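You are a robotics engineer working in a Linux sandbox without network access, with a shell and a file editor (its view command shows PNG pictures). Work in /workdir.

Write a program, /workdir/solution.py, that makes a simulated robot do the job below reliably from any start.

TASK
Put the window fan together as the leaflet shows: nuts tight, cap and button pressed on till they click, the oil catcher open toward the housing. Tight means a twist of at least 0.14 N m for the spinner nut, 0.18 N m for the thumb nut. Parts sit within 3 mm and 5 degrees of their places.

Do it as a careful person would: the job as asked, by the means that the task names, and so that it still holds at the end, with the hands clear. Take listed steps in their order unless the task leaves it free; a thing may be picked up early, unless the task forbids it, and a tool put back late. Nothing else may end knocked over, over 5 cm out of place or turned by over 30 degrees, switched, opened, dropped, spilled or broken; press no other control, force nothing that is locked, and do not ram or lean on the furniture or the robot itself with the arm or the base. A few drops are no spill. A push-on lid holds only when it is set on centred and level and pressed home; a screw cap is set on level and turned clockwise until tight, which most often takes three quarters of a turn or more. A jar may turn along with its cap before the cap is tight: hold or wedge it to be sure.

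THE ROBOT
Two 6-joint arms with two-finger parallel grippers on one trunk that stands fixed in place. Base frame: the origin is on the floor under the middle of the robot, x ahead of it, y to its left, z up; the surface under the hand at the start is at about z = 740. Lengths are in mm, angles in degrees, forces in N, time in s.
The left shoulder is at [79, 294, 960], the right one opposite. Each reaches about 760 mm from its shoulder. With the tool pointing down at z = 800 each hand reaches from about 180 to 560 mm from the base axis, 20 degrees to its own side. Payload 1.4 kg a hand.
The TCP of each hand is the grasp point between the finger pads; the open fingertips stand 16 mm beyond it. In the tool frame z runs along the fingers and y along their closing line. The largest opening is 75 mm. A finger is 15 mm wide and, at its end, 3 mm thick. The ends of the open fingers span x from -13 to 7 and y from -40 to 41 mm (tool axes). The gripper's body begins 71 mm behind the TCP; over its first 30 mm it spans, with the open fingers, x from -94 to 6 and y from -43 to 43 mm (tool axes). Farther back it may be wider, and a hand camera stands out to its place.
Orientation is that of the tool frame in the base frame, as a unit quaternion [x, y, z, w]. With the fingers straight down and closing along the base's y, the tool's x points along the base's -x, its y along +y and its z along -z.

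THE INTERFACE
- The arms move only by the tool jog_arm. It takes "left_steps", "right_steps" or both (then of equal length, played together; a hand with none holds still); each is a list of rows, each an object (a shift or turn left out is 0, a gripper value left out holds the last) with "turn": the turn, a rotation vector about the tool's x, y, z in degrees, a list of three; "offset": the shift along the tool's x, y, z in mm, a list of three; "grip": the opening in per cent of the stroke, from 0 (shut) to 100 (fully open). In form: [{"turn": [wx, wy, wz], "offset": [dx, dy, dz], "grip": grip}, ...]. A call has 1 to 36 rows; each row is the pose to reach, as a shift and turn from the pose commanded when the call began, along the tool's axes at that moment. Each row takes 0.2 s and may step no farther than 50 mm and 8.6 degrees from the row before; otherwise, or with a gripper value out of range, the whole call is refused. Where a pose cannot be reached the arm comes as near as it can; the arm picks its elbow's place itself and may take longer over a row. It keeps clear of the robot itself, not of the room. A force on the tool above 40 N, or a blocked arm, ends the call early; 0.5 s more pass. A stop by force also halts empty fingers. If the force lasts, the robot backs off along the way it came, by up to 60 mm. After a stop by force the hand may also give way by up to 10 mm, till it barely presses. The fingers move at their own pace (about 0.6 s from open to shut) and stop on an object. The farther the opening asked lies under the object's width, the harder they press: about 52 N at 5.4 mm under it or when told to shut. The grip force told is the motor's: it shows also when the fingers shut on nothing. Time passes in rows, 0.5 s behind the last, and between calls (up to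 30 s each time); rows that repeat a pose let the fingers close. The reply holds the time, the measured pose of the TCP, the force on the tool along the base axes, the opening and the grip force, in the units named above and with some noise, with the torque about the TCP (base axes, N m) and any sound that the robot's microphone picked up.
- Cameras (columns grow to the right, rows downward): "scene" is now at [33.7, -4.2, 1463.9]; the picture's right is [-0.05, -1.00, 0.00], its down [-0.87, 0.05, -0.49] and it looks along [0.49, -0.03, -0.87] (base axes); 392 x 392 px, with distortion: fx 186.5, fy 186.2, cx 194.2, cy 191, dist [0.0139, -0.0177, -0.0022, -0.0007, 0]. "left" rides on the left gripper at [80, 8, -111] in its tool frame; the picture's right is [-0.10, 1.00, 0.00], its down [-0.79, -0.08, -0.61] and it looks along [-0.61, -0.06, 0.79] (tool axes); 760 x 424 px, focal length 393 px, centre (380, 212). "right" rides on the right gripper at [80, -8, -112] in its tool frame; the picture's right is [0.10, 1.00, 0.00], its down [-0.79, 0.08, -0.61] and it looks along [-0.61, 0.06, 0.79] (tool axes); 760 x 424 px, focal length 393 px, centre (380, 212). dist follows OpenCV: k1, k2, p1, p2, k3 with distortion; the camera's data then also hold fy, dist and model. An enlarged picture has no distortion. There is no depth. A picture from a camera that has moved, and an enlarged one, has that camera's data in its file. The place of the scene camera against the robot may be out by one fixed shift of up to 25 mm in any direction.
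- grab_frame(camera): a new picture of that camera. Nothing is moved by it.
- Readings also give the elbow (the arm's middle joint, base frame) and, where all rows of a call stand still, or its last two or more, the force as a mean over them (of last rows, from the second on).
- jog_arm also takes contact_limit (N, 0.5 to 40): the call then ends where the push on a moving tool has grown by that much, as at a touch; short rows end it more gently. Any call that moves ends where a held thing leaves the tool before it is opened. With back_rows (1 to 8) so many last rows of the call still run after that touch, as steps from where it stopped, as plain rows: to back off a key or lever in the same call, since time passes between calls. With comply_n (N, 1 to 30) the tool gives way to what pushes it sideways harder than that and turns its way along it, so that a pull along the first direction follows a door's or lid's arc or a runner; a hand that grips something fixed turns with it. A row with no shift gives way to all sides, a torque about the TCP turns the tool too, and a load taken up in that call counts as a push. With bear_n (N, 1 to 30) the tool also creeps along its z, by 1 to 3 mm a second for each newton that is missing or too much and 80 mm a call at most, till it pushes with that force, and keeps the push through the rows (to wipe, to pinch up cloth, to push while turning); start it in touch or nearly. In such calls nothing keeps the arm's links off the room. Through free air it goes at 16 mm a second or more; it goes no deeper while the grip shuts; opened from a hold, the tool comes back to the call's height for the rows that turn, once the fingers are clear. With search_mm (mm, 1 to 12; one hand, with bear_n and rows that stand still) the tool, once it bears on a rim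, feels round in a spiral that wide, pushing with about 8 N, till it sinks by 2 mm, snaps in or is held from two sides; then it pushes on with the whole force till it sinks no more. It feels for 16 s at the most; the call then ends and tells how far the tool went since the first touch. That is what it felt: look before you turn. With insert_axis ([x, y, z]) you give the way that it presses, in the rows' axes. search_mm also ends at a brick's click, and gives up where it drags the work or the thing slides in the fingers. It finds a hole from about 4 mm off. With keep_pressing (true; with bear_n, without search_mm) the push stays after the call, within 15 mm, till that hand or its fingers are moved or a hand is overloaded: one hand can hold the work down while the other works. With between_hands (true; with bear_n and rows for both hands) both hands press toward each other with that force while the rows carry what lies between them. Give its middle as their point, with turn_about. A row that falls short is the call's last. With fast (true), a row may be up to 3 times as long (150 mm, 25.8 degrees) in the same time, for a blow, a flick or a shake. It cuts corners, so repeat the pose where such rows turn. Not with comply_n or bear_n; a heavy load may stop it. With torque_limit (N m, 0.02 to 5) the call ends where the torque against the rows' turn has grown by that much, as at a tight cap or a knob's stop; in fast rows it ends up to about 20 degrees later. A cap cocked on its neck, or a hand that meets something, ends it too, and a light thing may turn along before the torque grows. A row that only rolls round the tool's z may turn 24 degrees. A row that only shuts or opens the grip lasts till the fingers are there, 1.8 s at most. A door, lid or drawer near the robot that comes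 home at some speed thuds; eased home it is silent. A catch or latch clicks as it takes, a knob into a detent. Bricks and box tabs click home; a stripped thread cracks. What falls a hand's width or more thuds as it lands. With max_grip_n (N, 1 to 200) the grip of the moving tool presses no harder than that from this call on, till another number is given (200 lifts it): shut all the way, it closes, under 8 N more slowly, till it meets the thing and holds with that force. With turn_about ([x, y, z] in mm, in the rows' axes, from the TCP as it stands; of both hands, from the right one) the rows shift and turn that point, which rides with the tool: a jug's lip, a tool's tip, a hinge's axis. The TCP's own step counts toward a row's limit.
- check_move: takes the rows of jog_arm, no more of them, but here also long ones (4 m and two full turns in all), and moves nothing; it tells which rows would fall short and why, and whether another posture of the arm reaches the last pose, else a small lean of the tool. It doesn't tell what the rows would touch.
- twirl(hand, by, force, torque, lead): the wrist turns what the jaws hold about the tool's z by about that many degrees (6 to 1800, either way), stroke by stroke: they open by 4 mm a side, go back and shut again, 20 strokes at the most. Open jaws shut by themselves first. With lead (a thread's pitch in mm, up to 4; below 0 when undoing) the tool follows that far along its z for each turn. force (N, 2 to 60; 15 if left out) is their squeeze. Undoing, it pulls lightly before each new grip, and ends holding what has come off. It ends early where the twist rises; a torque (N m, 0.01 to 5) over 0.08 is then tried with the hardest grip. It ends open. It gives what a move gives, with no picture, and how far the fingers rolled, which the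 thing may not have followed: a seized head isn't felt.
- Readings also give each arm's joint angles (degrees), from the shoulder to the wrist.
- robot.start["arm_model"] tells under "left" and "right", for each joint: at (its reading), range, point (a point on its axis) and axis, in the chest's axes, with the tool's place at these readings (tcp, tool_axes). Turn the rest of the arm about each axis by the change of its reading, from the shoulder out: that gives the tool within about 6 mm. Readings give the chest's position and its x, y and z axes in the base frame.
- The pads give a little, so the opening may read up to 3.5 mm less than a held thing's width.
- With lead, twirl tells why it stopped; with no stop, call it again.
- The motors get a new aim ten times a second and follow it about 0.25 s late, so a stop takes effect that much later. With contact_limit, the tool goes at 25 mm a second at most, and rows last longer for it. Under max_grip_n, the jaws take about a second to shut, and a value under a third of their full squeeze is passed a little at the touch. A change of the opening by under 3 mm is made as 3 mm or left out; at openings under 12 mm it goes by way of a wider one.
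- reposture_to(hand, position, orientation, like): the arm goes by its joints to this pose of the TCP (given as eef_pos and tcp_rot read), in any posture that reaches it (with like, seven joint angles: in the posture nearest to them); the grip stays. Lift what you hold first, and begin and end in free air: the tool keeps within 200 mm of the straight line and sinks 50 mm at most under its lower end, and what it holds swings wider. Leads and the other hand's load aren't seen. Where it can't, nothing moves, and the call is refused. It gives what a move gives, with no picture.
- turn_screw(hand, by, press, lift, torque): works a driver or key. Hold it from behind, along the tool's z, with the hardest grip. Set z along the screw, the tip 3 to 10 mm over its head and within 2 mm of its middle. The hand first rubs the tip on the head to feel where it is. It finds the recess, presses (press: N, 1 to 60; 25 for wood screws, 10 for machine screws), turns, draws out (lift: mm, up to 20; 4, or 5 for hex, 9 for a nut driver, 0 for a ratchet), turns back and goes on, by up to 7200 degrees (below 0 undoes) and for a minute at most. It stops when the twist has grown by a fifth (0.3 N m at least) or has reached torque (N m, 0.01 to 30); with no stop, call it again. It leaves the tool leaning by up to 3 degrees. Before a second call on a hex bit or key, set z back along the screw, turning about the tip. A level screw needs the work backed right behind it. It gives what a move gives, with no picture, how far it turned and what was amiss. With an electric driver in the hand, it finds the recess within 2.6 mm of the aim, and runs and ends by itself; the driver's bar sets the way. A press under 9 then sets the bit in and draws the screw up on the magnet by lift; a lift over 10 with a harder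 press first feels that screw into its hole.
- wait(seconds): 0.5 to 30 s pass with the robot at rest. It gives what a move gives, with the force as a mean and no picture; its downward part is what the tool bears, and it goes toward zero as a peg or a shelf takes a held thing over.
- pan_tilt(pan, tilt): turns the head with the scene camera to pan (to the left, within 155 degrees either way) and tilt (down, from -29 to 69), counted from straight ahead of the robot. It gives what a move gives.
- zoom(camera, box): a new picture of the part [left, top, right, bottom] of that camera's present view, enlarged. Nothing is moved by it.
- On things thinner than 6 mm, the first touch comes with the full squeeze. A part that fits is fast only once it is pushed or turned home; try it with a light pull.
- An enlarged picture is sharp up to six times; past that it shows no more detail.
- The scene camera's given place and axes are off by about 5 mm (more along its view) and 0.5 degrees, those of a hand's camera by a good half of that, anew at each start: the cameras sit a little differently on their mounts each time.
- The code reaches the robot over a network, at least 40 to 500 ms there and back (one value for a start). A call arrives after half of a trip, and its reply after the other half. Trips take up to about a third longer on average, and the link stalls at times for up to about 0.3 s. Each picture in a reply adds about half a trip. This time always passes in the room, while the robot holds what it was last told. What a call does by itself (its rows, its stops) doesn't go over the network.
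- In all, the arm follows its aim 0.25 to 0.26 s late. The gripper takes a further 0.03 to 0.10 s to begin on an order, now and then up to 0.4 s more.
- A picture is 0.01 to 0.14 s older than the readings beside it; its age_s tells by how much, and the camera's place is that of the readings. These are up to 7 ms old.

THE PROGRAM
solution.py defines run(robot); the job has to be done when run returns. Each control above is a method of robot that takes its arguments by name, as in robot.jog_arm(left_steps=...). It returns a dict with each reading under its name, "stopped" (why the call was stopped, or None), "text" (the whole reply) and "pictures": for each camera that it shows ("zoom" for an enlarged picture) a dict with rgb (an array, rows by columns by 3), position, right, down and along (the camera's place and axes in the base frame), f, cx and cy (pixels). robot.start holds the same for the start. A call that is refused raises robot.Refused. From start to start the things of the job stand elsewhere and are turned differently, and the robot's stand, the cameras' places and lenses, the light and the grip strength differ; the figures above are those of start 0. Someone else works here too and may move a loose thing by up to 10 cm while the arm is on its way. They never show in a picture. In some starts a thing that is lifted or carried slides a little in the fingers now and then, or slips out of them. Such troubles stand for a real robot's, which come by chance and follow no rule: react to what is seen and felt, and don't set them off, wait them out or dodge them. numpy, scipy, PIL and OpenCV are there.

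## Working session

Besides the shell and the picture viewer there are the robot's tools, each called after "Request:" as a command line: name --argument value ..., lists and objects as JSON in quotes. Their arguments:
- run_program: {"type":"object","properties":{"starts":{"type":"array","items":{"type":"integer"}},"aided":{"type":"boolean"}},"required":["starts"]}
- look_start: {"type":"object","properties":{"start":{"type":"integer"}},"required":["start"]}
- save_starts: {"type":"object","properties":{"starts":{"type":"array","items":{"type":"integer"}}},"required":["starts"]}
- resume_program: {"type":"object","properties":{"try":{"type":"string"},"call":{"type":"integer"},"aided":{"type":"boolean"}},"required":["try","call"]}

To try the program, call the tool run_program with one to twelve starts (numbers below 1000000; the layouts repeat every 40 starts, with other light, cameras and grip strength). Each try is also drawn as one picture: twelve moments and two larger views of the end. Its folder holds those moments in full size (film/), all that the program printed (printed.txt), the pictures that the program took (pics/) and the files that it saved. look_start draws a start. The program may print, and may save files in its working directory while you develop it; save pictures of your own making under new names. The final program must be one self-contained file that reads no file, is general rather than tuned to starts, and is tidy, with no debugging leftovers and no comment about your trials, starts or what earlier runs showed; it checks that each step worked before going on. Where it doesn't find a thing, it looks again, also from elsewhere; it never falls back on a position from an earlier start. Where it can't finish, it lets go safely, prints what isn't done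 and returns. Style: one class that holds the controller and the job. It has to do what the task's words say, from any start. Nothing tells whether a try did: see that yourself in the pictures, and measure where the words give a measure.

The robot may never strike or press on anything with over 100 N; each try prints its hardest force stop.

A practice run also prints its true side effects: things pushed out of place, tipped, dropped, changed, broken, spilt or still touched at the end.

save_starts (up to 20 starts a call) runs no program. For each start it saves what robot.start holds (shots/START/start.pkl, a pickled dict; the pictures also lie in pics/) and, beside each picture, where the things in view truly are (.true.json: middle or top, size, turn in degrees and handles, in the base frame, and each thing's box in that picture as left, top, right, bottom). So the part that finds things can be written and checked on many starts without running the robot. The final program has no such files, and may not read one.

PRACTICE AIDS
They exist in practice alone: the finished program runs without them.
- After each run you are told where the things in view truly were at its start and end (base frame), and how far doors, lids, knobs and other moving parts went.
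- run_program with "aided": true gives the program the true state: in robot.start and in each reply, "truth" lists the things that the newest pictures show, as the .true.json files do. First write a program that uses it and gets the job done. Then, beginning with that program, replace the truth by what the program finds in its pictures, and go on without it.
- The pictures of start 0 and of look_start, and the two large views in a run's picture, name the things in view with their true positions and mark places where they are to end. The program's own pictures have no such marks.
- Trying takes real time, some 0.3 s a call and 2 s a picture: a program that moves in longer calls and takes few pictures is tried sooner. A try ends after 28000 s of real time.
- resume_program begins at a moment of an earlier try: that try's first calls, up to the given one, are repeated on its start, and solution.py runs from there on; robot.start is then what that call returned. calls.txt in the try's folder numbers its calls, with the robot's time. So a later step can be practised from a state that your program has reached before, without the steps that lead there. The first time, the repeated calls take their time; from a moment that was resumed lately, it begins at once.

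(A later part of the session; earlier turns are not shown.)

```bash
cd /workdir && cat src/c_things.py src/d_vision.py
```

```text
# ---------------------------------------------------------------- the gripper and the fan

TABLE, BOARD_TOP = 740.0, 750.0
BOARD_HALF = np.array([165.0, 140.0])
STUDS = ((-82.8, 82.8), (82.8, -82.8))
BUTTON_PIN = (35.0, -129.0)
BORE, HOUSING_TOP, FEET = 80.8, 60.0, 5.0
BLUE = (-0.17, -0.48, -0.53, 0.35, 0.15, 0.15)
STROKE = 75.0
PAD_POINT = np.array([0.5, 0.0, 10.0])
# A finger's edge as its camera sees it; y counts from the face of the pad.
FINGER_EDGE = np.array([(7, 21, -45), (7, 7.2, -12.1), (6.3, 2.8, 15.7), (6.3, 0, 15.7), (-4.1, 0, 15.7), (-9.8, -0.4, 8),
                        (-21.3, 0.2, -3), (-33, 0.9, -17), (-45, 1.6, -31)])


@functools.cache
def gripper_shape(opening, solid=True):
    shape, seen_from = new_shape(2.0), unit((0.6, 0, -0.8))
    for side in (1, -1):
        edge, root, back = ((np.array(p) + (0, opening / 2, 0)) * (1, side, 1) for p in (
            FINGER_EDGE, [(7, 0, -63), (7, 27, -63), (-75, 0, -63)], [(-4.1, 2.8, 15.7), (7, 0, -12.1), (-33, 7.2, -17)]))
        for a, b in zip(edge, edge[1:]):
            add_line(shape, a, b, seen_from, seen_from, weight=3.0 if a[2] == b[2] else 1.0)
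        add_solid(shape, np.r_[edge[1:8], back], shrink=-0.8)
        add_solid(shape, np.r_[edge[[0, 1, 7, 8]], back[1:], root], shrink=-0.8)
    add_solid(shape, corners((-94, -62, -240), (8, 62, -60)), shrink=-1.0)
    shape.solids = shape.solids if solid else []
    return shape


def gripper_balls(opening):
    """Balls that fill the fingers, the gripper's body, its camera and the wrist."""
    tip, heel = (5.2, 1.4, 14.5, 1.4), (-3.5, 1.4, 14.5, 1.4)
    rods = [(tip, tip), (heel, heel), (tip, heel), (tip, (3.6, 3.6, -12, 3.6)), ((3.6, 3.6, -12, 3.6), (-4, 13, -56, 12)),
            (heel, (-26, 3.6, -13, 3.6)), ((-26, 3.6, -13, 3.6), (-66, 10, -62, 10)), ((0, 1.6, 12, 1.6), (-35, 11, -58, 11))]
    finger = np.concatenate([samples(a, b, 0.8 * (a[3] + b[3])) for a, b in rods]) + (0, opening / 2, 0, 0)
    camera = carry(shift(80, 0, -112) @ turn(y=-37.7), grid((-11, 11), (-21, -7, 7, 21), (-12, 12)))
    return np.r_[finger, finger * (1, -1, 1, 1), grid((-80, -55, -30, -5), (-33, -11, 11, 33), (-72,), (14,)),
                 grid((-91,), range(-40, 41, 10), (-58,), (5,)), grid((-44,), (0,), (-115, -160, -200, -240), (45,)),
                 grid((20, 45), (0,), (-108,), (15,)), grid((80,), (-8, 8), (-112,), (14,)), np.c_[camera, np.full(len(camera), 3)]]


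def housing_shape():
    shape = add_box(new_shape(4.0), (-105, -105, 0), (105, 105, HOUSING_TOP), 1.0, foot=0.3)
    shape.solids[0].hollow = hull(np.r_[circle(BORE + 0.5, 6.3, 48), circle(BORE + 0.5, 200, 48)], 0.5)
    add_lathe(shape, [(100, HOUSING_TOP), (BORE, HOUSING_TOP, 1.0), (BORE, 6.3, 0, 0.2), (0, 6.3)], solid=False)
    add_lathe(shape, [(29.7, 5), (29.7, 19, 2.0), (0, 19)])
    add_box(shape, (13, -146.7, 0), (56.8, -100, 30), 2.0, foot=0.3)
    add_box(shape, (-70.2, -137.1, 0), (-9.7, -100, 26.8), 0.5, ((-66.9, -133.8, 3), (-13, -90, 60)), foot=0.3)
    for side in (-1, 1):
        for y, half in ((26.1, 70.4), (52.2, 48.3)):
            for end in (-half, half):
                add_line(shape, (end, side * y - 9, 6), (end, side * y + 9, 6), weight=0.3)
    add_solid(shape, corners((-90, -90, -FEET), (90, 90, 0)))
    shape.spacing = 1.5
    add_lathe(shape, [(3.9, 19), (3.9, 81.3, 1.0), (0, 81.3)])
    add_lathe(shape, [(3, 30), (3, 40.6, 0.7), (0, 40.6)], BUTTON_PIN)
    for at in STUDS:
        add_lathe(shape, [(8, HOUSING_TOP), (8, 98, 0.5), (0, 98)], at)
        add_lathe(shape, [(2.8, 98), (2.8, 114.4, 0.7), (0, 114.4)], at)
    return shape


def guard_shape():
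    shape = add_lathe(new_shape(4.0), [(0, 0), (96.2, 0, 0, 0.5), (96.2, 40), (92.2, 40), (92.2, 37)])
    for a, side in itertools.product(range(0, 360, 45), (-2, 2)):
        add_line(shape, *carry(turn(z=a), [(30, side, 40), (88, side, 40)]), weight=0.3)
    shape.spacing = 1.2
    add_lathe(shape, [(20, 40), (20, 52, 0.5), (0, 52)])
    add_lathe(shape, [(3.9, 52), (3.9, 60, 0.7), (0, 60)])
    for at in STUDS:
        add_lathe(shape, [(0, 36), (12, 36), (12, 40), (4.3, 40), (4.3, 36)], at, bore=4.3)
        out = unit(np.r_[at, 0])
        for side in (np.cross(UP, out), np.cross(out, UP)):
            for z, face in ((36, -UP), (40, UP)):
                add_line(shape, 97 * out + 7.6 * side + z * UP, 107 * out + 7.6 * side + z * UP, face, side)
        add_solid(shape, carry(turn(z=heading(out)), corners((95, -7.6, 36), (110, 7.6, 40))))
    return shape


def round_shape(spacing, *profiles, bore=None):
    shape = new_shape(spacing)
    for profile in profiles:
        add_lathe(shape, profile, bore=bore)
    return shape


def bush(radius, height):
    return [(4.5, 2), (4.5, 1, 0, 0.3), (5.5, 0), (radius, 0), (radius, height), (5.5, height, 0, 0.5), (4.5, height - 1, 0, 0.5), (4.5, 2)]


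def wheel_shape():
    shape = round_shape(1.5, bush(19.8, 30), bore=5.5)
    return add_solid(shape, np.r_[circle(70, 2), circle(70, 17)], np.r_[circle(20, -9), circle(20, 40)])


def kind(name, shape, colour, seat, width, grips, turns=36, fastening=None, engage=0.0, band=None):
    """A part of the fan.

    colour: brightness and two hues against the table's, then their spreads. seat: its pose on the housing.
    width, grips: what the fingers close on, and where. turns: in how many ways it looks the same about its axis.
    engage: how far over its seat it first meets the housing. band: of a large part, the radii by which it is known.
    """
    body = np.concatenate([solid.points for solid in shape.solids])
    radius = np.hypot(*shape.solids[0 if turns == 2 else -1].points[:, :2].T).max()
    face = np.concatenate([circle(r, 0) for r in (np.linspace(*band, 4) * 0.95 if band else np.linspace(0.4, 0.7, 4) * radius)])
    return Record(name=name, shape=shape, colour=np.reshape(colour, (2, 3)), seat=seat, width=width, grips=np.array(grips, float),
                  turns=turns, fastening=fastening, engage=engage, band=band, body=body, pose=None, placed=False,
                  middle=UP * body[:, 2].max() / 2, radius=radius, face=face, done=False, last=None, doubts=[],
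                  reversible=name in ("brass spacer", "red washer"))


def on_axis(*heights):
    return grid((0,), (0,), heights)


def fan_housing():
    housing = kind("housing", housing_shape(), (0.38, 0.02, 0.07, 0.1, 0.05, 0.05), np.eye(4), 0, (), turns=1, band=(83, 110))
    housing.radius = 105.0
    return housing


def fan_parts():
    """The parts in the leaflet's order."""
    ring = round_shape(3.0, [(76.4, 30), (76.4, 0), (78, 0), (80, 36)], [(79.8, 40), (79.8, 52), (76.4, 52), (76.4, 40)],
                       [(80, 36), (89, 36), (89, 38), (80, 41)], bore=76.4)
    spinner = round_shape(1.2, [(4, 5), (4, 0), (15.6, 0), (15.6, 16), (11.2, 22, 0, 0.5), (0.5, 26, 0, 0), (0, 26)])
    thumb_nut = round_shape(1.0, [(3.2, 2), (3.6, 0), (8, 0), (8, 4)],
                            [(8, 4), (13.1, 4), (13.1, 16), (4.2, 16, 0, 0.5), (3.2, 15), (3.2, 5)], bore=4.2)
    cap = round_shape(1.2, [(3.5, 5), (3.5, 0), (17, 0), (17, 11, 0.5), (8, 12.6, 0, 0), (0, 13)])
    button = round_shape(1.0, [(3.5, 5), (3.5, 0), (12.2, 0), (12.2, 17.9), (10.06, 20), (0, 20)])
    catcher = add_box(new_shape(2.0), (-25, -25, 0), (25, 25, 26), 2.8, ((-22, -22, 3), (22, 22, 40)))
    return [
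        kind("brass spacer", round_shape(1.0, bush(11, 12), bore=5.5), (-0.35, 0.24, 1.0, 0.3, 0.08, 0.22), shift(z=20.5), 22,
             on_axis(8, 10, 12), engage=61),
        kind("grease ring", ring, (-0.35, -0.01, -0.02, 0.17, 0.05, 0.05), shift(z=25), 3.5,
             grid((0,), (-78.1, 78.1), (48, 51)), engage=35, band=(78, 94)),
        kind("fan wheel", wheel_shape(), BLUE, shift(z=32.5), 40, on_axis(24, 27), engage=49, band=(8, 68)),
        kind("red washer", round_shape(1.0, bush(13, 5), bore=5.5), (-0.42, 0.86, 0.6, 0.3, 0.2, 0.2), shift(z=62.5), 26,
             on_axis(3, 5, 7, 9), engage=19),
        kind("spinner nut", spinner, (0.38, 0, -0.01, 0.14, 0.07, 0.08), shift(z=67.5), 31, on_axis(9, 11, 13), fastening=0.14, engage=14),
        kind("fan guard", guard_shape(), (0.28, 0.02, 0.07, 0.14, 0.05, 0.06), shift(z=62), 40, on_axis(48, 50), turns=2,
             engage=16, band=(25, 95)),
        *(kind("thumb nut", thumb_nut, (-1.05, 0, -0.03, 0.3, 0.08, 0.1), shift(*at, 102), 26, on_axis(9, 11, 13), fastening=0.18,
               engage=12) for at in STUDS),
        kind("guard cap", cap, BLUE, shift(z=115), 34, on_axis(8, 10), fastening="click", engage=7),
        kind("oil catcher", catcher, (-0.2, 0.33, 1.03, 0.4, 0.1, 0.24), shift(-40, -132.4, 28) @ turn(x=-90), 50,
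             grid((-11, 0, 11), (0,), (13,)), turns=4, engage=24),
        kind("speed button", button, (-0.3, -0.02, -0.04, 0.18, 0.04, 0.05), shift(*BUTTON_PIN, 31), 24.5, on_axis(9, 11, 13),
             fastening="click", engage=11),
    ]


def like(part, T, model):
    """Of the poses in which a part looks as in T, the one that is turned most like `model`."""
    twist = heading(T[:3, :3].T @ swing(model[:3, 2], T[:3, 2])[:3, :3] @ model[:3, 0])
    return T @ turn(z=twist if part.turns > 4 else twist - wrap(twist, 360 / part.turns))


def grasps_of(part):
    """Tool poses in a part's frame, by grip point, tilt, turn under which the part looks the same, and other turn."""
    yaws = np.array([turn(z=a) for a in range(0, 360, 90 if part.turns == 4 else 10)]).reshape(part.turns, -1, 4, 4)
    tilts = np.array([tool_down(0, tilt) @ pose(-PAD_POINT) for tilt in range(-180, 180, 5)])
    return yaws @ (shifts(part.grips)[:, None] @ tilts)[:, :, None, None]


def way_off(tools):
    """The upward direction in which open fingers leave what lies between them."""
    closing = tools[..., :3, 1]
    return unit(UP - closing * closing[..., 2:])


# ---------------------------------------------------------------- pictures

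OPPONENT = np.array([[0.33, 0.34, 0.33], [0.6, -0.6, 0], [0.3, 0.3, -0.6]], np.float32)


def given_pose(picture):
    u, _, v = np.linalg.svd(np.array([picture["right"], picture["down"], picture["along"]]).T)
    return pose(picture["position"], u @ v)


def new_view(picture, camera):
    """A picture, and the record that holds its camera's true pose."""
    rgb = np.asarray(picture["rgb"], np.float32)
    return Record(rgb=rgb, image=cv2.GaussianBlur(rgb, (0, 0), 0.9) @ OPPONENT.T, camera=camera, f=picture["f"],
                  centre=np.array([picture["cx"], picture["cy"]]) - 0.5, size=np.array(rgb.shape[1::-1]), fields={})


def project(view, points):
    local = carry(inverse(view.camera.pose), points)
    return local[..., :2] / np.maximum(local[..., 2:], 1) * view.f + view.centre


def margin(view, pixels):
    return np.minimum(pixels, view.size - 1 - pixels).min(-1)


def pixels_per_mm(view, point):
    return view.f / max(carry(inverse(view.camera.pose), point)[2], 50)


def sample(image, pixels):
    return cv2.remap(image, pixels.astype(np.float32), None, cv2.INTER_LINEAR, borderMode=cv2.BORDER_REPLICATE)


def guess(shape, T, spread, frame=None):
    """A pose to be fitted: it may shift and turn by about `spread` along and about the axes of `frame`."""
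    return Record(shape=shape, pose=T, spread=np.array(spread, float), frame=pose(T[:3, 3]) if frame is None else frame,
                  first=T, step=np.zeros(6), match=0.0, support=0.0, seen=0.0)


def traced(view, thing, screens=()):
    """The outline of a thing in a view, as far as the screens leave it free: points, pixels, directions, weights."""
    eye = view.camera.pose[:3, 3]
    points, tangent, weight = outline(thing.shape, carry(inverse(thing.pose), eye))
    points, tangent = carry(thing.pose, points), tangent @ thing.pose[:3, :3].T
    pixels = project(view, points)
    keep = margin(view, pixels) > 3
    for screen in screens:
        local = inverse(screen.pose)
        keep[keep] = ~hidden(screen.shape, carry(local, eye), carry(local, points[keep]))
    return points[keep], pixels[keep], unit(project(view, points + 0.1 * tangent) - pixels)[keep], weight[keep]


def edge_field(image, blur):
    """The strength and doubled direction of the edges at each pixel, spread by `blur`."""
    gx, gy = (cv2.Sobel(image, cv2.CV_32F, *order, scale=1 / 8) for order in ((1, 0), (0, 1)))
    xx, yy, xy = (gx * gx).sum(2), (gy * gy).sum(2), (gx * gy).sum(2)
    strength = np.sqrt(xx + yy) + 1e-6
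    return cv2.GaussianBlur(np.dstack([xx - yy, 2 * xy]) / (strength * (strength + 5))[..., None], (0, 0), blur)


def best_move(view, thing, moves, slack, screens=()):
    """Which of some small moves lays a thing's outline best on the edges, give or take `slack` mm; and how well."""
    points, _, along, weight = (column[::1 + len(column) // 250] for column in traced(view, thing, screens))
    if len(points) < 10:
        return np.eye(4), 0.0
    blur = max(1, round(slack * pixels_per_mm(view, points.mean(0))))
    if blur not in view.fields:
        view.fields[blur] = edge_field(view.image, blur)
    pixels = project(view, points @ moves[:, :3, :3].transpose(0, 2, 1) + moves[:, None, :3, 3])
    wanted = np.c_[along[:, 1] ** 2 - along[:, 0] ** 2, -2 * along[:, 0] * along[:, 1]] * weight[:, None]
    score = ((sample(view.fields[blur], pixels) * wanted).sum(2) * (margin(view, pixels) > 0)).sum(1) / weight.sum()
    return moves[score.argmax()], score.max()


def flat_moves(reach, step):
    steps = np.arange(-reach, reach + 1e-6, step)
    return shifts(grid(steps, steps, (0,)))


def edges_near(view, thing, screens, reach):
    """Across each sample of a thing's outline, the strongest edges within `reach` mm."""
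    points, pixels, along, weight = traced(view, thing, screens)
    if len(points) < 8:
        return None
    scale = pixels_per_mm(view, points.mean(0))
    across = np.c_[-along[:, 1], along[:, 0]]
    local = carry(inverse(view.camera.pose), points)
    slope = np.c_[across, -(across * local[:, :2]).sum(1) / local[:, 2]] * (view.f / local[:, 2:]) @ view.camera.pose[:3, :3].T
    reach = int(np.clip(reach * scale, 3, 60))
    steps = np.arange(-reach - 2, reach + 3)
    line = pixels[:, None] + steps[:, None] * across[:, None]
    profile = sum(sample(view.image, line + side * along[:, None]) for side in (-1.5, 0, 1.5)) / 3
    change = np.linalg.norm(profile[:, 2:] - profile[:, :-2], axis=2) / 2
    a, b, c = change[:, :-2], change[:, 1:-1], change[:, 2:]
    peaks = np.where((b >= a) & (b > c) & (b > 1.0), b, 0)
    offsets = steps[2:-2] + 0.5 * (a - c) / np.minimum(a - 2 * b + c, -1e-6)
    best = np.argsort(-peaks, 1)[:, :4]
    peaks = np.take_along_axis(peaks, best, 1)
    return Record(view=view, thing=thing, points=points, slope=slope, weight=weight, reach=reach, scale=scale,
                  offsets=np.where(peaks > 0, np.take_along_axis(offsets, best, 1), 0), strengths=peaks / (peaks + 4))


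def fit(views, things, reaches, screens=(), cameras=()):
    """Moves the guesses of things and cameras till the outlines lie on the edges, seeking them ever nearer.

    Each thing is left with `match` (the share of its outline on an edge), `support` (a score to compare guesses by)
    and `seen` (how much of it shows); each guess with `information`, the inverse of its covariance.
    """
    unknowns = [*things, *cameras]
    columns = {id(u): slice(6 * k, 6 * k + 6) for k, u in enumerate(unknowns)}
    prior = np.diag(np.concatenate([u.spread for u in unknowns]) ** -2)
    x = np.concatenate([u.step for u in unknowns])
    for reach in reaches:
        terms = [edges_near(view, thing, [*screens, *(t for t in things if t is not thing)], reach)
                 for view in views for thing in things]
        terms, start = [term for term in terms if term], x
        for term in terms:
            term.J = np.zeros((len(term.points), len(x)))
            for u, sign in ((term.thing, 1), (term.view.camera, -1)):
                if id(u) in columns:
                    lever = np.radians(np.cross(term.points - carry(u.frame, u.step[:3]), term.slope))
                    term.J[:, columns[id(u)]] = sign * np.c_[term.slope @ u.frame[:3, :3], lever @ u.frame[:3, :3]]
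        for narrowing in (2.0, 2.6, 3.3, 4.0):
            H, pull = prior.copy(), -prior @ start
            for term in terms:
                sigma = max(term.reach / narrowing, 0.9)
                misses = term.offsets - (term.J @ (x - start))[:, None]
                scores = term.strengths * np.exp(-0.5 * (misses / sigma) ** 2)
                term.scores = scores.max(1)
                weight = term.scores * term.weight * min(1.0, 80 / term.weight.sum()) / sigma ** 2
                H += term.J.T * weight @ term.J
                pull += term.J.T @ (weight * term.offsets[np.arange(len(weight)), scores.argmax(1)])
            x = start + np.linalg.solve(H, pull)
        for u in unknowns:
            u.step, u.information = x[columns[id(u)]], H[columns[id(u)], columns[id(u)]]
            u.pose = u.frame @ from_six(u.step) @ inverse(u.frame) @ u.first
    for thing in things:
        own = [term for term in terms if term.thing is thing]
        thing.seen = sum(term.weight.sum() for term in own)
        thing.match = sum(term.weight @ (term.scores > 0.2) for term in own) / max(thing.seen, 10)
        thing.support = sum(term.weight @ (term.scores - 0.2) for term in own)


def hues(view, pixels):
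    """Brightness, redness and yellowness at some pixels, against those of the table."""
    rgb = sample(view.rgb, pixels) + 4
    r, g, b = np.moveaxis(np.log(rgb / (view.table + 4)), -1, 0)
    return np.stack([np.log(rgb.mean(-1) / (view.table.mean() + 4)), r - g, (r + g) / 2 - b], -1)


def likeness(seen, colour):
    return np.exp(-0.5 * (((seen - colour[0]) / colour[1]) ** 2).sum(-1)).astype(np.float32)


def at_height(eye, points, z):
    return eye + (points - eye) * (z - eye[2]) / (points[..., 2:] - eye[2])


# ---------------------------------------------------------------- the table seen from above

CHART_STEP, CHART_CORNER, CHART_SIZE = 1.5, np.array([155.0, -740.0, 755.0]), (520, 960)
TILES = ((330, -440), (330, -150), (330, 150), (330, 440), (660, -420), (660, 0), (660, 420))
TABLE_COLOUR = np.array([(0, 0, 0), (0.2, 0.05, 0.05)])
BOARD_COLOUR = np.array([(-0.05, 0.2, 0.45), (0.25, 0.08, 0.15)])


def table_chart(tiles):
    """Joins views of the scene camera to a map of hues and edges."""
    points = CHART_CORNER + CHART_STEP * np.dstack([*np.indices(CHART_SIZE), np.zeros(CHART_SIZE)])
    chart = Record(points=points, hues=np.full(points.shape, 9.0), edges=np.zeros(CHART_SIZE + (2,), np.float32),
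                   eye=tiles[0].camera.pose[:3, 3])
    best = np.full(CHART_SIZE, 2.0)
    for tile in tiles:
        pixels = project(tile, points)
        own = margin(tile, pixels) > best
        best[own] = margin(tile, pixels[own])
        chart.hues[own] = hues(tile, pixels)[own]
        chart.edges[own] = edge_field(sample(tile.image, pixels), 0.5)[own]
    return chart


def chart_cells(chart, points):
    return np.rint((at_height(chart.eye, points, CHART_CORNER[2]) - CHART_CORNER)[..., :2] / CHART_STEP).astype(np.int32)


def covered(chart, things):
    mask = np.zeros(CHART_SIZE, np.uint8)
    for thing in things:
        for solid in thing.shape.solids:
            cv2.fillConvexPoly(mask, cv2.convexHull(chart_cells(chart, carry(thing.pose, solid.points))[:, ::-1].copy()), 1)
    return cv2.dilate(mask, np.ones((3, 3))) > 0


def likely_spots(chart, part, taken, count):
    """Where the chart shows something round of a part's colour and size, the likeliest first."""
    size = int(1.5 * part.radius / CHART_STEP)
    rows, columns = np.mgrid[-size:size + 1, -size:size + 1] * CHART_STEP
    radius, bearing = np.hypot(rows, columns), 2 * np.arctan2(rows, columns)
    face, rim = (np.float32((radius >= low) & (radius <= high)) for low, high in (
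        part.band or (0, part.radius), part.band or (0.7 * part.radius, 1.4 * part.radius)))
    colour = cv2.filter2D(likeness(chart.hues, part.colour) * np.float32(1 - 0.8 * taken), -1, face / face.sum())
    roundness = sum(cv2.filter2D(chart.edges[..., k], -1, rim * wave(bearing) / rim.sum()) for k, wave in enumerate((np.cos, np.sin)))
    score = colour * (1.0 if part.name == "fan wheel" else roundness.clip(0))
    top = score.max()
    for _ in range(count):
        spot = chart.points[np.unravel_index(score.argmax(), CHART_SIZE)]
        if score.max() > 0.15 * top:
            yield spot
        score[np.linalg.norm(chart.points - spot, axis=2) < 1.6 * part.radius] = 0


def rest_turns(part):
    """The ways in which a part may lie, each with the degrees by which it may lean off that."""
    about_axis = {1: range(0, 360, 6), 2: range(0, 180, 4), 4: range(0, 90, 15)}.get(part.turns, (0,))
    ways = [(turn(z=a), 0.01 if part.turns == 1 else 4.0 if part.band else 0.7) for a in about_axis]
    if part.band:
        return ways + [(turn(z=a) @ turn(y=7) @ turn(z=-a), 3.0) for a in range(0, 360, 60) if part.turns > 4]
    ways += [(turn(z=a) @ turn(y=180), 0.7) for a in about_axis if not part.reversible]
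    if part.turns == 4:
        return ways + [(turn(z=a) @ turn(y=90), 5.0) for a in range(0, 360, 15)]
    return ways + [(turn(z=a) @ turn(y=lean), 10.0) for a in range(0, 360, 30) for lean in (25, 45, 90)]
```

```bash
cd /workdir && cat src/e_arm.py
```

```text
# ---------------------------------------------------------------- the controller and the job

PARKED = np.array([60.0, -12.0, 92.0, 82.0, 0.0, 0.0])
ON_TABLE = (30, 30, 0.01, 0.01, 0.01, 5)
NO_LOAD = np.zeros(6)
FULL_LEAD = FRICTION_LAG + BACKLASH
HOVER = 35
SEATED = 3.5
ATTEMPTS = 6
TIGHTER = 0.25
SIGHTING_NOISE = np.array([0.6, 0.6, 0.5, 0.1, 0.1, 0.12])


def require(condition, trouble):
    if not condition:
        raise RuntimeError(trouble)


def push(force, twist=0.0):
    """A load: a force (N) and a torque about the upright (N m)."""
    return np.r_[force, twist * UP]


class FanAssembly:
    """Finds the parts, calibrates the arms on the housing and puts the fan together."""

    def __init__(self, robot):
        self.robot = robot
        self.arms = [Record(hand=hand, errors=USUAL_ERRORS.copy(), sightings=[], links=np.zeros(6), lead=np.zeros(6),
                            bias=np.zeros(6), strain=np.zeros(6), aim_known=True, held=None, grasp=None) for hand in SIDE]
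        self.clicks = 0
        self.read(robot.start)
        for arm in self.arms:
            arm.aim, arm.planned, arm.first = arm.reading, arm.links, arm.links
        self.housing, self.parts, self.boards = fan_housing(), fan_parts(), []
        trunk = add_solid(new_shape(), np.concatenate([corners((-200, -430, 700), (x, 430, z)) for x, z in ((180, 870), (168, 888))]))
        self.fixtures = [Record(pose=np.eye(4), shape=add_solid(trunk, corners((-200, -60, 875), (60, 60, 1500))))]
        self.scene = self.overview = self.chart = None

    # ------------------------------------------------------------ talking to the robot

    def call(self, control, **arguments):
        reply = getattr(self.robot, control)(**arguments)
        self.read(reply)
        return reply

    def read(self, reply):
        self.clicks += bool(re.search(r"heard:.*(snap|click)", reply["text"]))
        for arm in self.arms:
            if arm.hand + "_eef_pos" in reply:
                arm.reading = pose(reply[arm.hand + "_eef_pos"], Rotation.from_quat(reply[arm.hand + "_tcp_rot"]).as_matrix())
                arm.joints = arm_joints(arm.hand, arm.reading)[0]
                arm.links = np.clip(arm.links, arm.joints - BACKLASH, arm.joints + BACKLASH)
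                arm.opening, arm.posture = reply[arm.hand + "_grip_width"], list(reply[arm.hand + "_joint angles"])
                arm.tool, arm.twist = self.tool_at(arm, arm.links), reply[arm.hand + "_wrist_torque"][2]
                if arm.held:
                    arm.held.pose = arm.tool @ arm.grasp

    # ------------------------------------------------------------ moving

    @staticmethod
    def tool_at(arm, links):
        return true_tool(arm.hand, links + sag(arm.hand, links), arm.errors)

    @staticmethod
    def reach(arm, tools):
        """The joint angles for true tool poses, sag aside, and how many degrees they keep from their limits."""
        joints, spare = arm_joints(arm.hand, inverse(base_error(arm.hand, arm.errors)) @ tools)
        joints = joints - arm.errors[:6]
        return joints, np.minimum(spare + 3, np.minimum(joints - JOINT_LOW, JOINT_HIGH - joints).min(-1))

    def links_for(self, arm, tool):
        joints = self.reach(arm, tool)[0]
        return np.clip(joints - sag(arm.hand, joints), JOINT_LOW + (1, 1, 5, 1, 1, 1), JOINT_HIGH - 1)

    def rest(self, arm):
        """Has the arm aim at where it stands: after a stop, the pose that it was last told isn't known."""
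        arm.aim, arm.planned = arm.reading, arm.links
        arm.lead, arm.bias, arm.strain = np.zeros((3, 6))
        try:
            self.call("reposture_to", hand=arm.hand, position=arm.aim[:3, 3].tolist(), like=arm.posture,
                      orientation=Rotation.from_matrix(arm.aim[:3, :3]).as_quat().tolist())
            arm.aim_known = True
        except self.robot.Refused:
            arm.aim_known = False

    def drive(self, arm, commands, opening=None, **options):
        """Commands one set of joint angles after another; tells whether they were played without a stop by twist."""
        poses, stride = [arm.aim], 2 if "fast" in options else 1
        for joints in commands:
            last, T = poses[-1], arm_frames(arm.hand, np.clip(joints, JOINT_LOW + (0, 0, 3, 0, 0, 0), JOINT_HIGH))[-1]
            step = to_six(inverse(last) @ T)
            count = 1 + int(max(np.linalg.norm(step[:3]) / 45, np.linalg.norm(step[3:]) / 6.5) / stride)
            poses += [between(last, T, (k + 1) / count) for k in range(count)]
        for batch in np.array_split(poses[1:], 1 + (len(poses) - 2) * stride // 24):
            steps = [to_six(inverse(arm.aim) @ T) for T in batch]
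            rows = [{"offset": step[:3].tolist(), "turn": step[3:].tolist()} for step in steps]
            if opening is not None:
                rows[0]["grip"] = float(np.clip(100 * opening / STROKE, 0, 100))
            reply = self.call("jog_arm", **{arm.hand + "_steps": rows}, **options)
            arm.aim = arm.aim @ from_six(steps[-1])
            if "robot's body" in reply["text"]:
                self.fixtures[0].pose = shift(6, 0, 4) @ self.fixtures[0].pose
            if reply["stopped"] or "out of reach" in reply["text"]:
                self.rest(arm)
                require("torque_limit" in options and reply["stopped"], "the arm was stopped on its way")
                return False
        if not arm.aim_known:
            self.rest(arm)
        return True

    @staticmethod
    def strains(arm, links):
        """Turns a load that the fingertips put on something into how far the joints' aims must run ahead."""
        frames = arm_frames(arm.hand, links + arm.errors[:6])
        return SERVO_GIVE[:, None] * jacobian(frames, carry(frames[-1], PAD_POINT))

    def follow(self, arm, path, load=NO_LOAD, opening=None, **options):
        """Leads the links along a path, ahead of their friction, and ends up putting a load on what the tool touches."""
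        strain, commands = self.strains(arm, path[-1]) @ load, []
        for links, part in zip(path, np.linspace(0, 1, len(path) + 1)[1:]):
            arm.lead = np.clip(arm.lead + 5 * (links - arm.planned), -FULL_LEAD, FULL_LEAD)
            arm.planned = links
            commands.append(links + arm.lead + arm.bias + arm.strain + part * (strain - arm.strain))
        moved = np.ptp([arm.links, *path], axis=0) > 0.8
        arm.links, arm.strain = np.where(moved, path[-1] - 30 * arm.lead, arm.links), strain
        return self.drive(arm, commands + commands[-1:], opening, **options)

    def move(self, arm, goal, load=NO_LOAD, pace=8.0, opening=None):
        """Takes the tool along a straight line, by `pace` mm a row."""
        start = self.tool_at(arm, arm.planned)
        step = to_six(inverse(start) @ goal)
        count = 2 + int(max(np.linalg.norm(step[:3]) / pace, np.linalg.norm(step[3:]) / 5.5))
        self.follow(arm, [self.links_for(arm, between(start, goal, (k + 1) / count)) for k in range(count)], load, opening)

    def trim(self, arm):
        """Shifts the aims of the joints against what they fell short by, for the tool's further way down."""
        miss = arm.planned - arm.links
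        idle = np.abs(self.links_for(arm, shift(z=-4) @ arm.tool) - arm.links) < np.abs(miss)
        turn_back = idle & (miss * arm.lead < 0) & (np.abs(miss) > 0.12)
        arm.lead = np.where(turn_back, np.sign(miss) * FULL_LEAD, arm.lead)
        arm.bias = (arm.bias + 0.6 * miss * ~turn_back).clip(-3, 3)

    def settle(self, arm, goal, within, points=PAD_POINT):
        """Takes the tool to a pose in free air, and some points that ride on it to within `within` mm of their places."""
        for _ in range(4):
            self.move(arm, goal, pace=5)
            self.trim(arm)
            miss = np.linalg.norm((carry(arm.tool, points) - carry(goal, points)) * (1, 1, 0.4), axis=-1).max()
            D("  settle", miss, arm.planned - arm.links, level=2)  #D
            if miss < within:
                break
        require(miss < within + 5, "the hand doesn't get to its place")

    def grip(self, arm, opening, squeeze=200):
        self.drive(arm, [arm.planned + arm.lead + arm.bias + arm.strain] * 3, opening, max_grip_n=squeeze)

    def obstacles(self, *without):
        things = [self.housing, *self.boards, *self.parts, *self.fixtures]
        return [thing for thing in things if thing.pose is not None and not any(thing is other for other in without)]

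    @staticmethod
    def balls(arm):
        if not arm.held:
            return gripper_balls(arm.opening)
        points = carry(arm.grasp, arm.held.body[::1 + len(arm.held.body) // 160 | 1])
        return np.r_[gripper_balls(arm.opening), np.c_[points, np.ones(len(points))]]

    def ways_up(self, arm, tool):
        """Ever higher ways off a tool pose, each as the links' angles at its corners; far out, they also draw the arm in."""
        inward = (arm_base(arm.hand) - tool[:3, 3]) * (1, 1, 0)
        pull = unit(inward) * np.clip(np.linalg.norm(inward) - 400, 0, 130)
        for offsets in ([], [30 * UP], [70 * UP], [40 * UP, 80 * UP + pull], [120 * UP], [70 * UP, 120 * UP + pull], [90 * UP, 180 * UP + pull]):
            yield [self.links_for(arm, pose(offset) @ tool) for offset in offsets]

    def route(self, arm, goal):
        """A path to a far pose that rises at either end as much as the things on the way ask for."""
        start, things, balls = self.tool_at(arm, arm.planned), self.obstacles(arm.held), self.balls(arm)
        gaps = clearance(np.array([start, goal]), balls, things, 30) - 3
        ups, downs, best = list(self.ways_up(arm, start)), list(self.ways_up(arm, goal)), (-np.inf, None)
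        for up, down in sorted(itertools.product(range(len(ups)), repeat=2), key=sum):
            stops = [arm.planned, *ups[up], *downs[down][::-1], self.links_for(arm, goal)]
            path = np.concatenate([np.linspace(p, q, 2 + int(np.abs((q - p) / (2.5, 2.5, 3, 4, 4, 5)).max()))[1:]
                                   for p, q in zip(stops, stops[1:])])
            bend = sag(arm.hand, path.mean(0))
            tools = np.array([true_tool(arm.hand, links + bend, arm.errors) for links in path])
            apart = np.linalg.norm(tools[:, None, :2, 3] - (start[:2, 3], goal[:2, 3]), axis=2)
            spare = (clearance(tools, balls, things, 26) - (gaps + 0.3 * apart).min(1).clip(max=25)).min()
            if spare > best[0] + 1:
                best = spare, path
            if spare > -1:
                break
        if best[0] < -2: D("TIGHT travel", best[0], gaps)  #D
        return best[1]

    def travel(self, arm, goal, opening=None):
        """Takes the tool to a far pose; the fingers move halfway, where they are clear of all things."""
        arm.bias, path = np.zeros(6), self.route(arm, goal)
        if opening is not None and abs(opening - arm.opening) > 3 and len(path) > 1:
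            self.follow(arm, path[:len(path) // 2])
            path = path[len(path) // 2:]
        self.follow(arm, path, opening=opening)

    def park(self, *arms):
        for arm in arms or self.arms:
            parked = PARKED * (SIDE[arm.hand], 1, 1, 1, 1, 1)
            if np.abs(arm.planned - parked).max() > 3:
                self.travel(arm, self.tool_at(arm, parked))

    def make_way(self, arm):
        self.park(*(other for other in self.arms if other is not arm))
```

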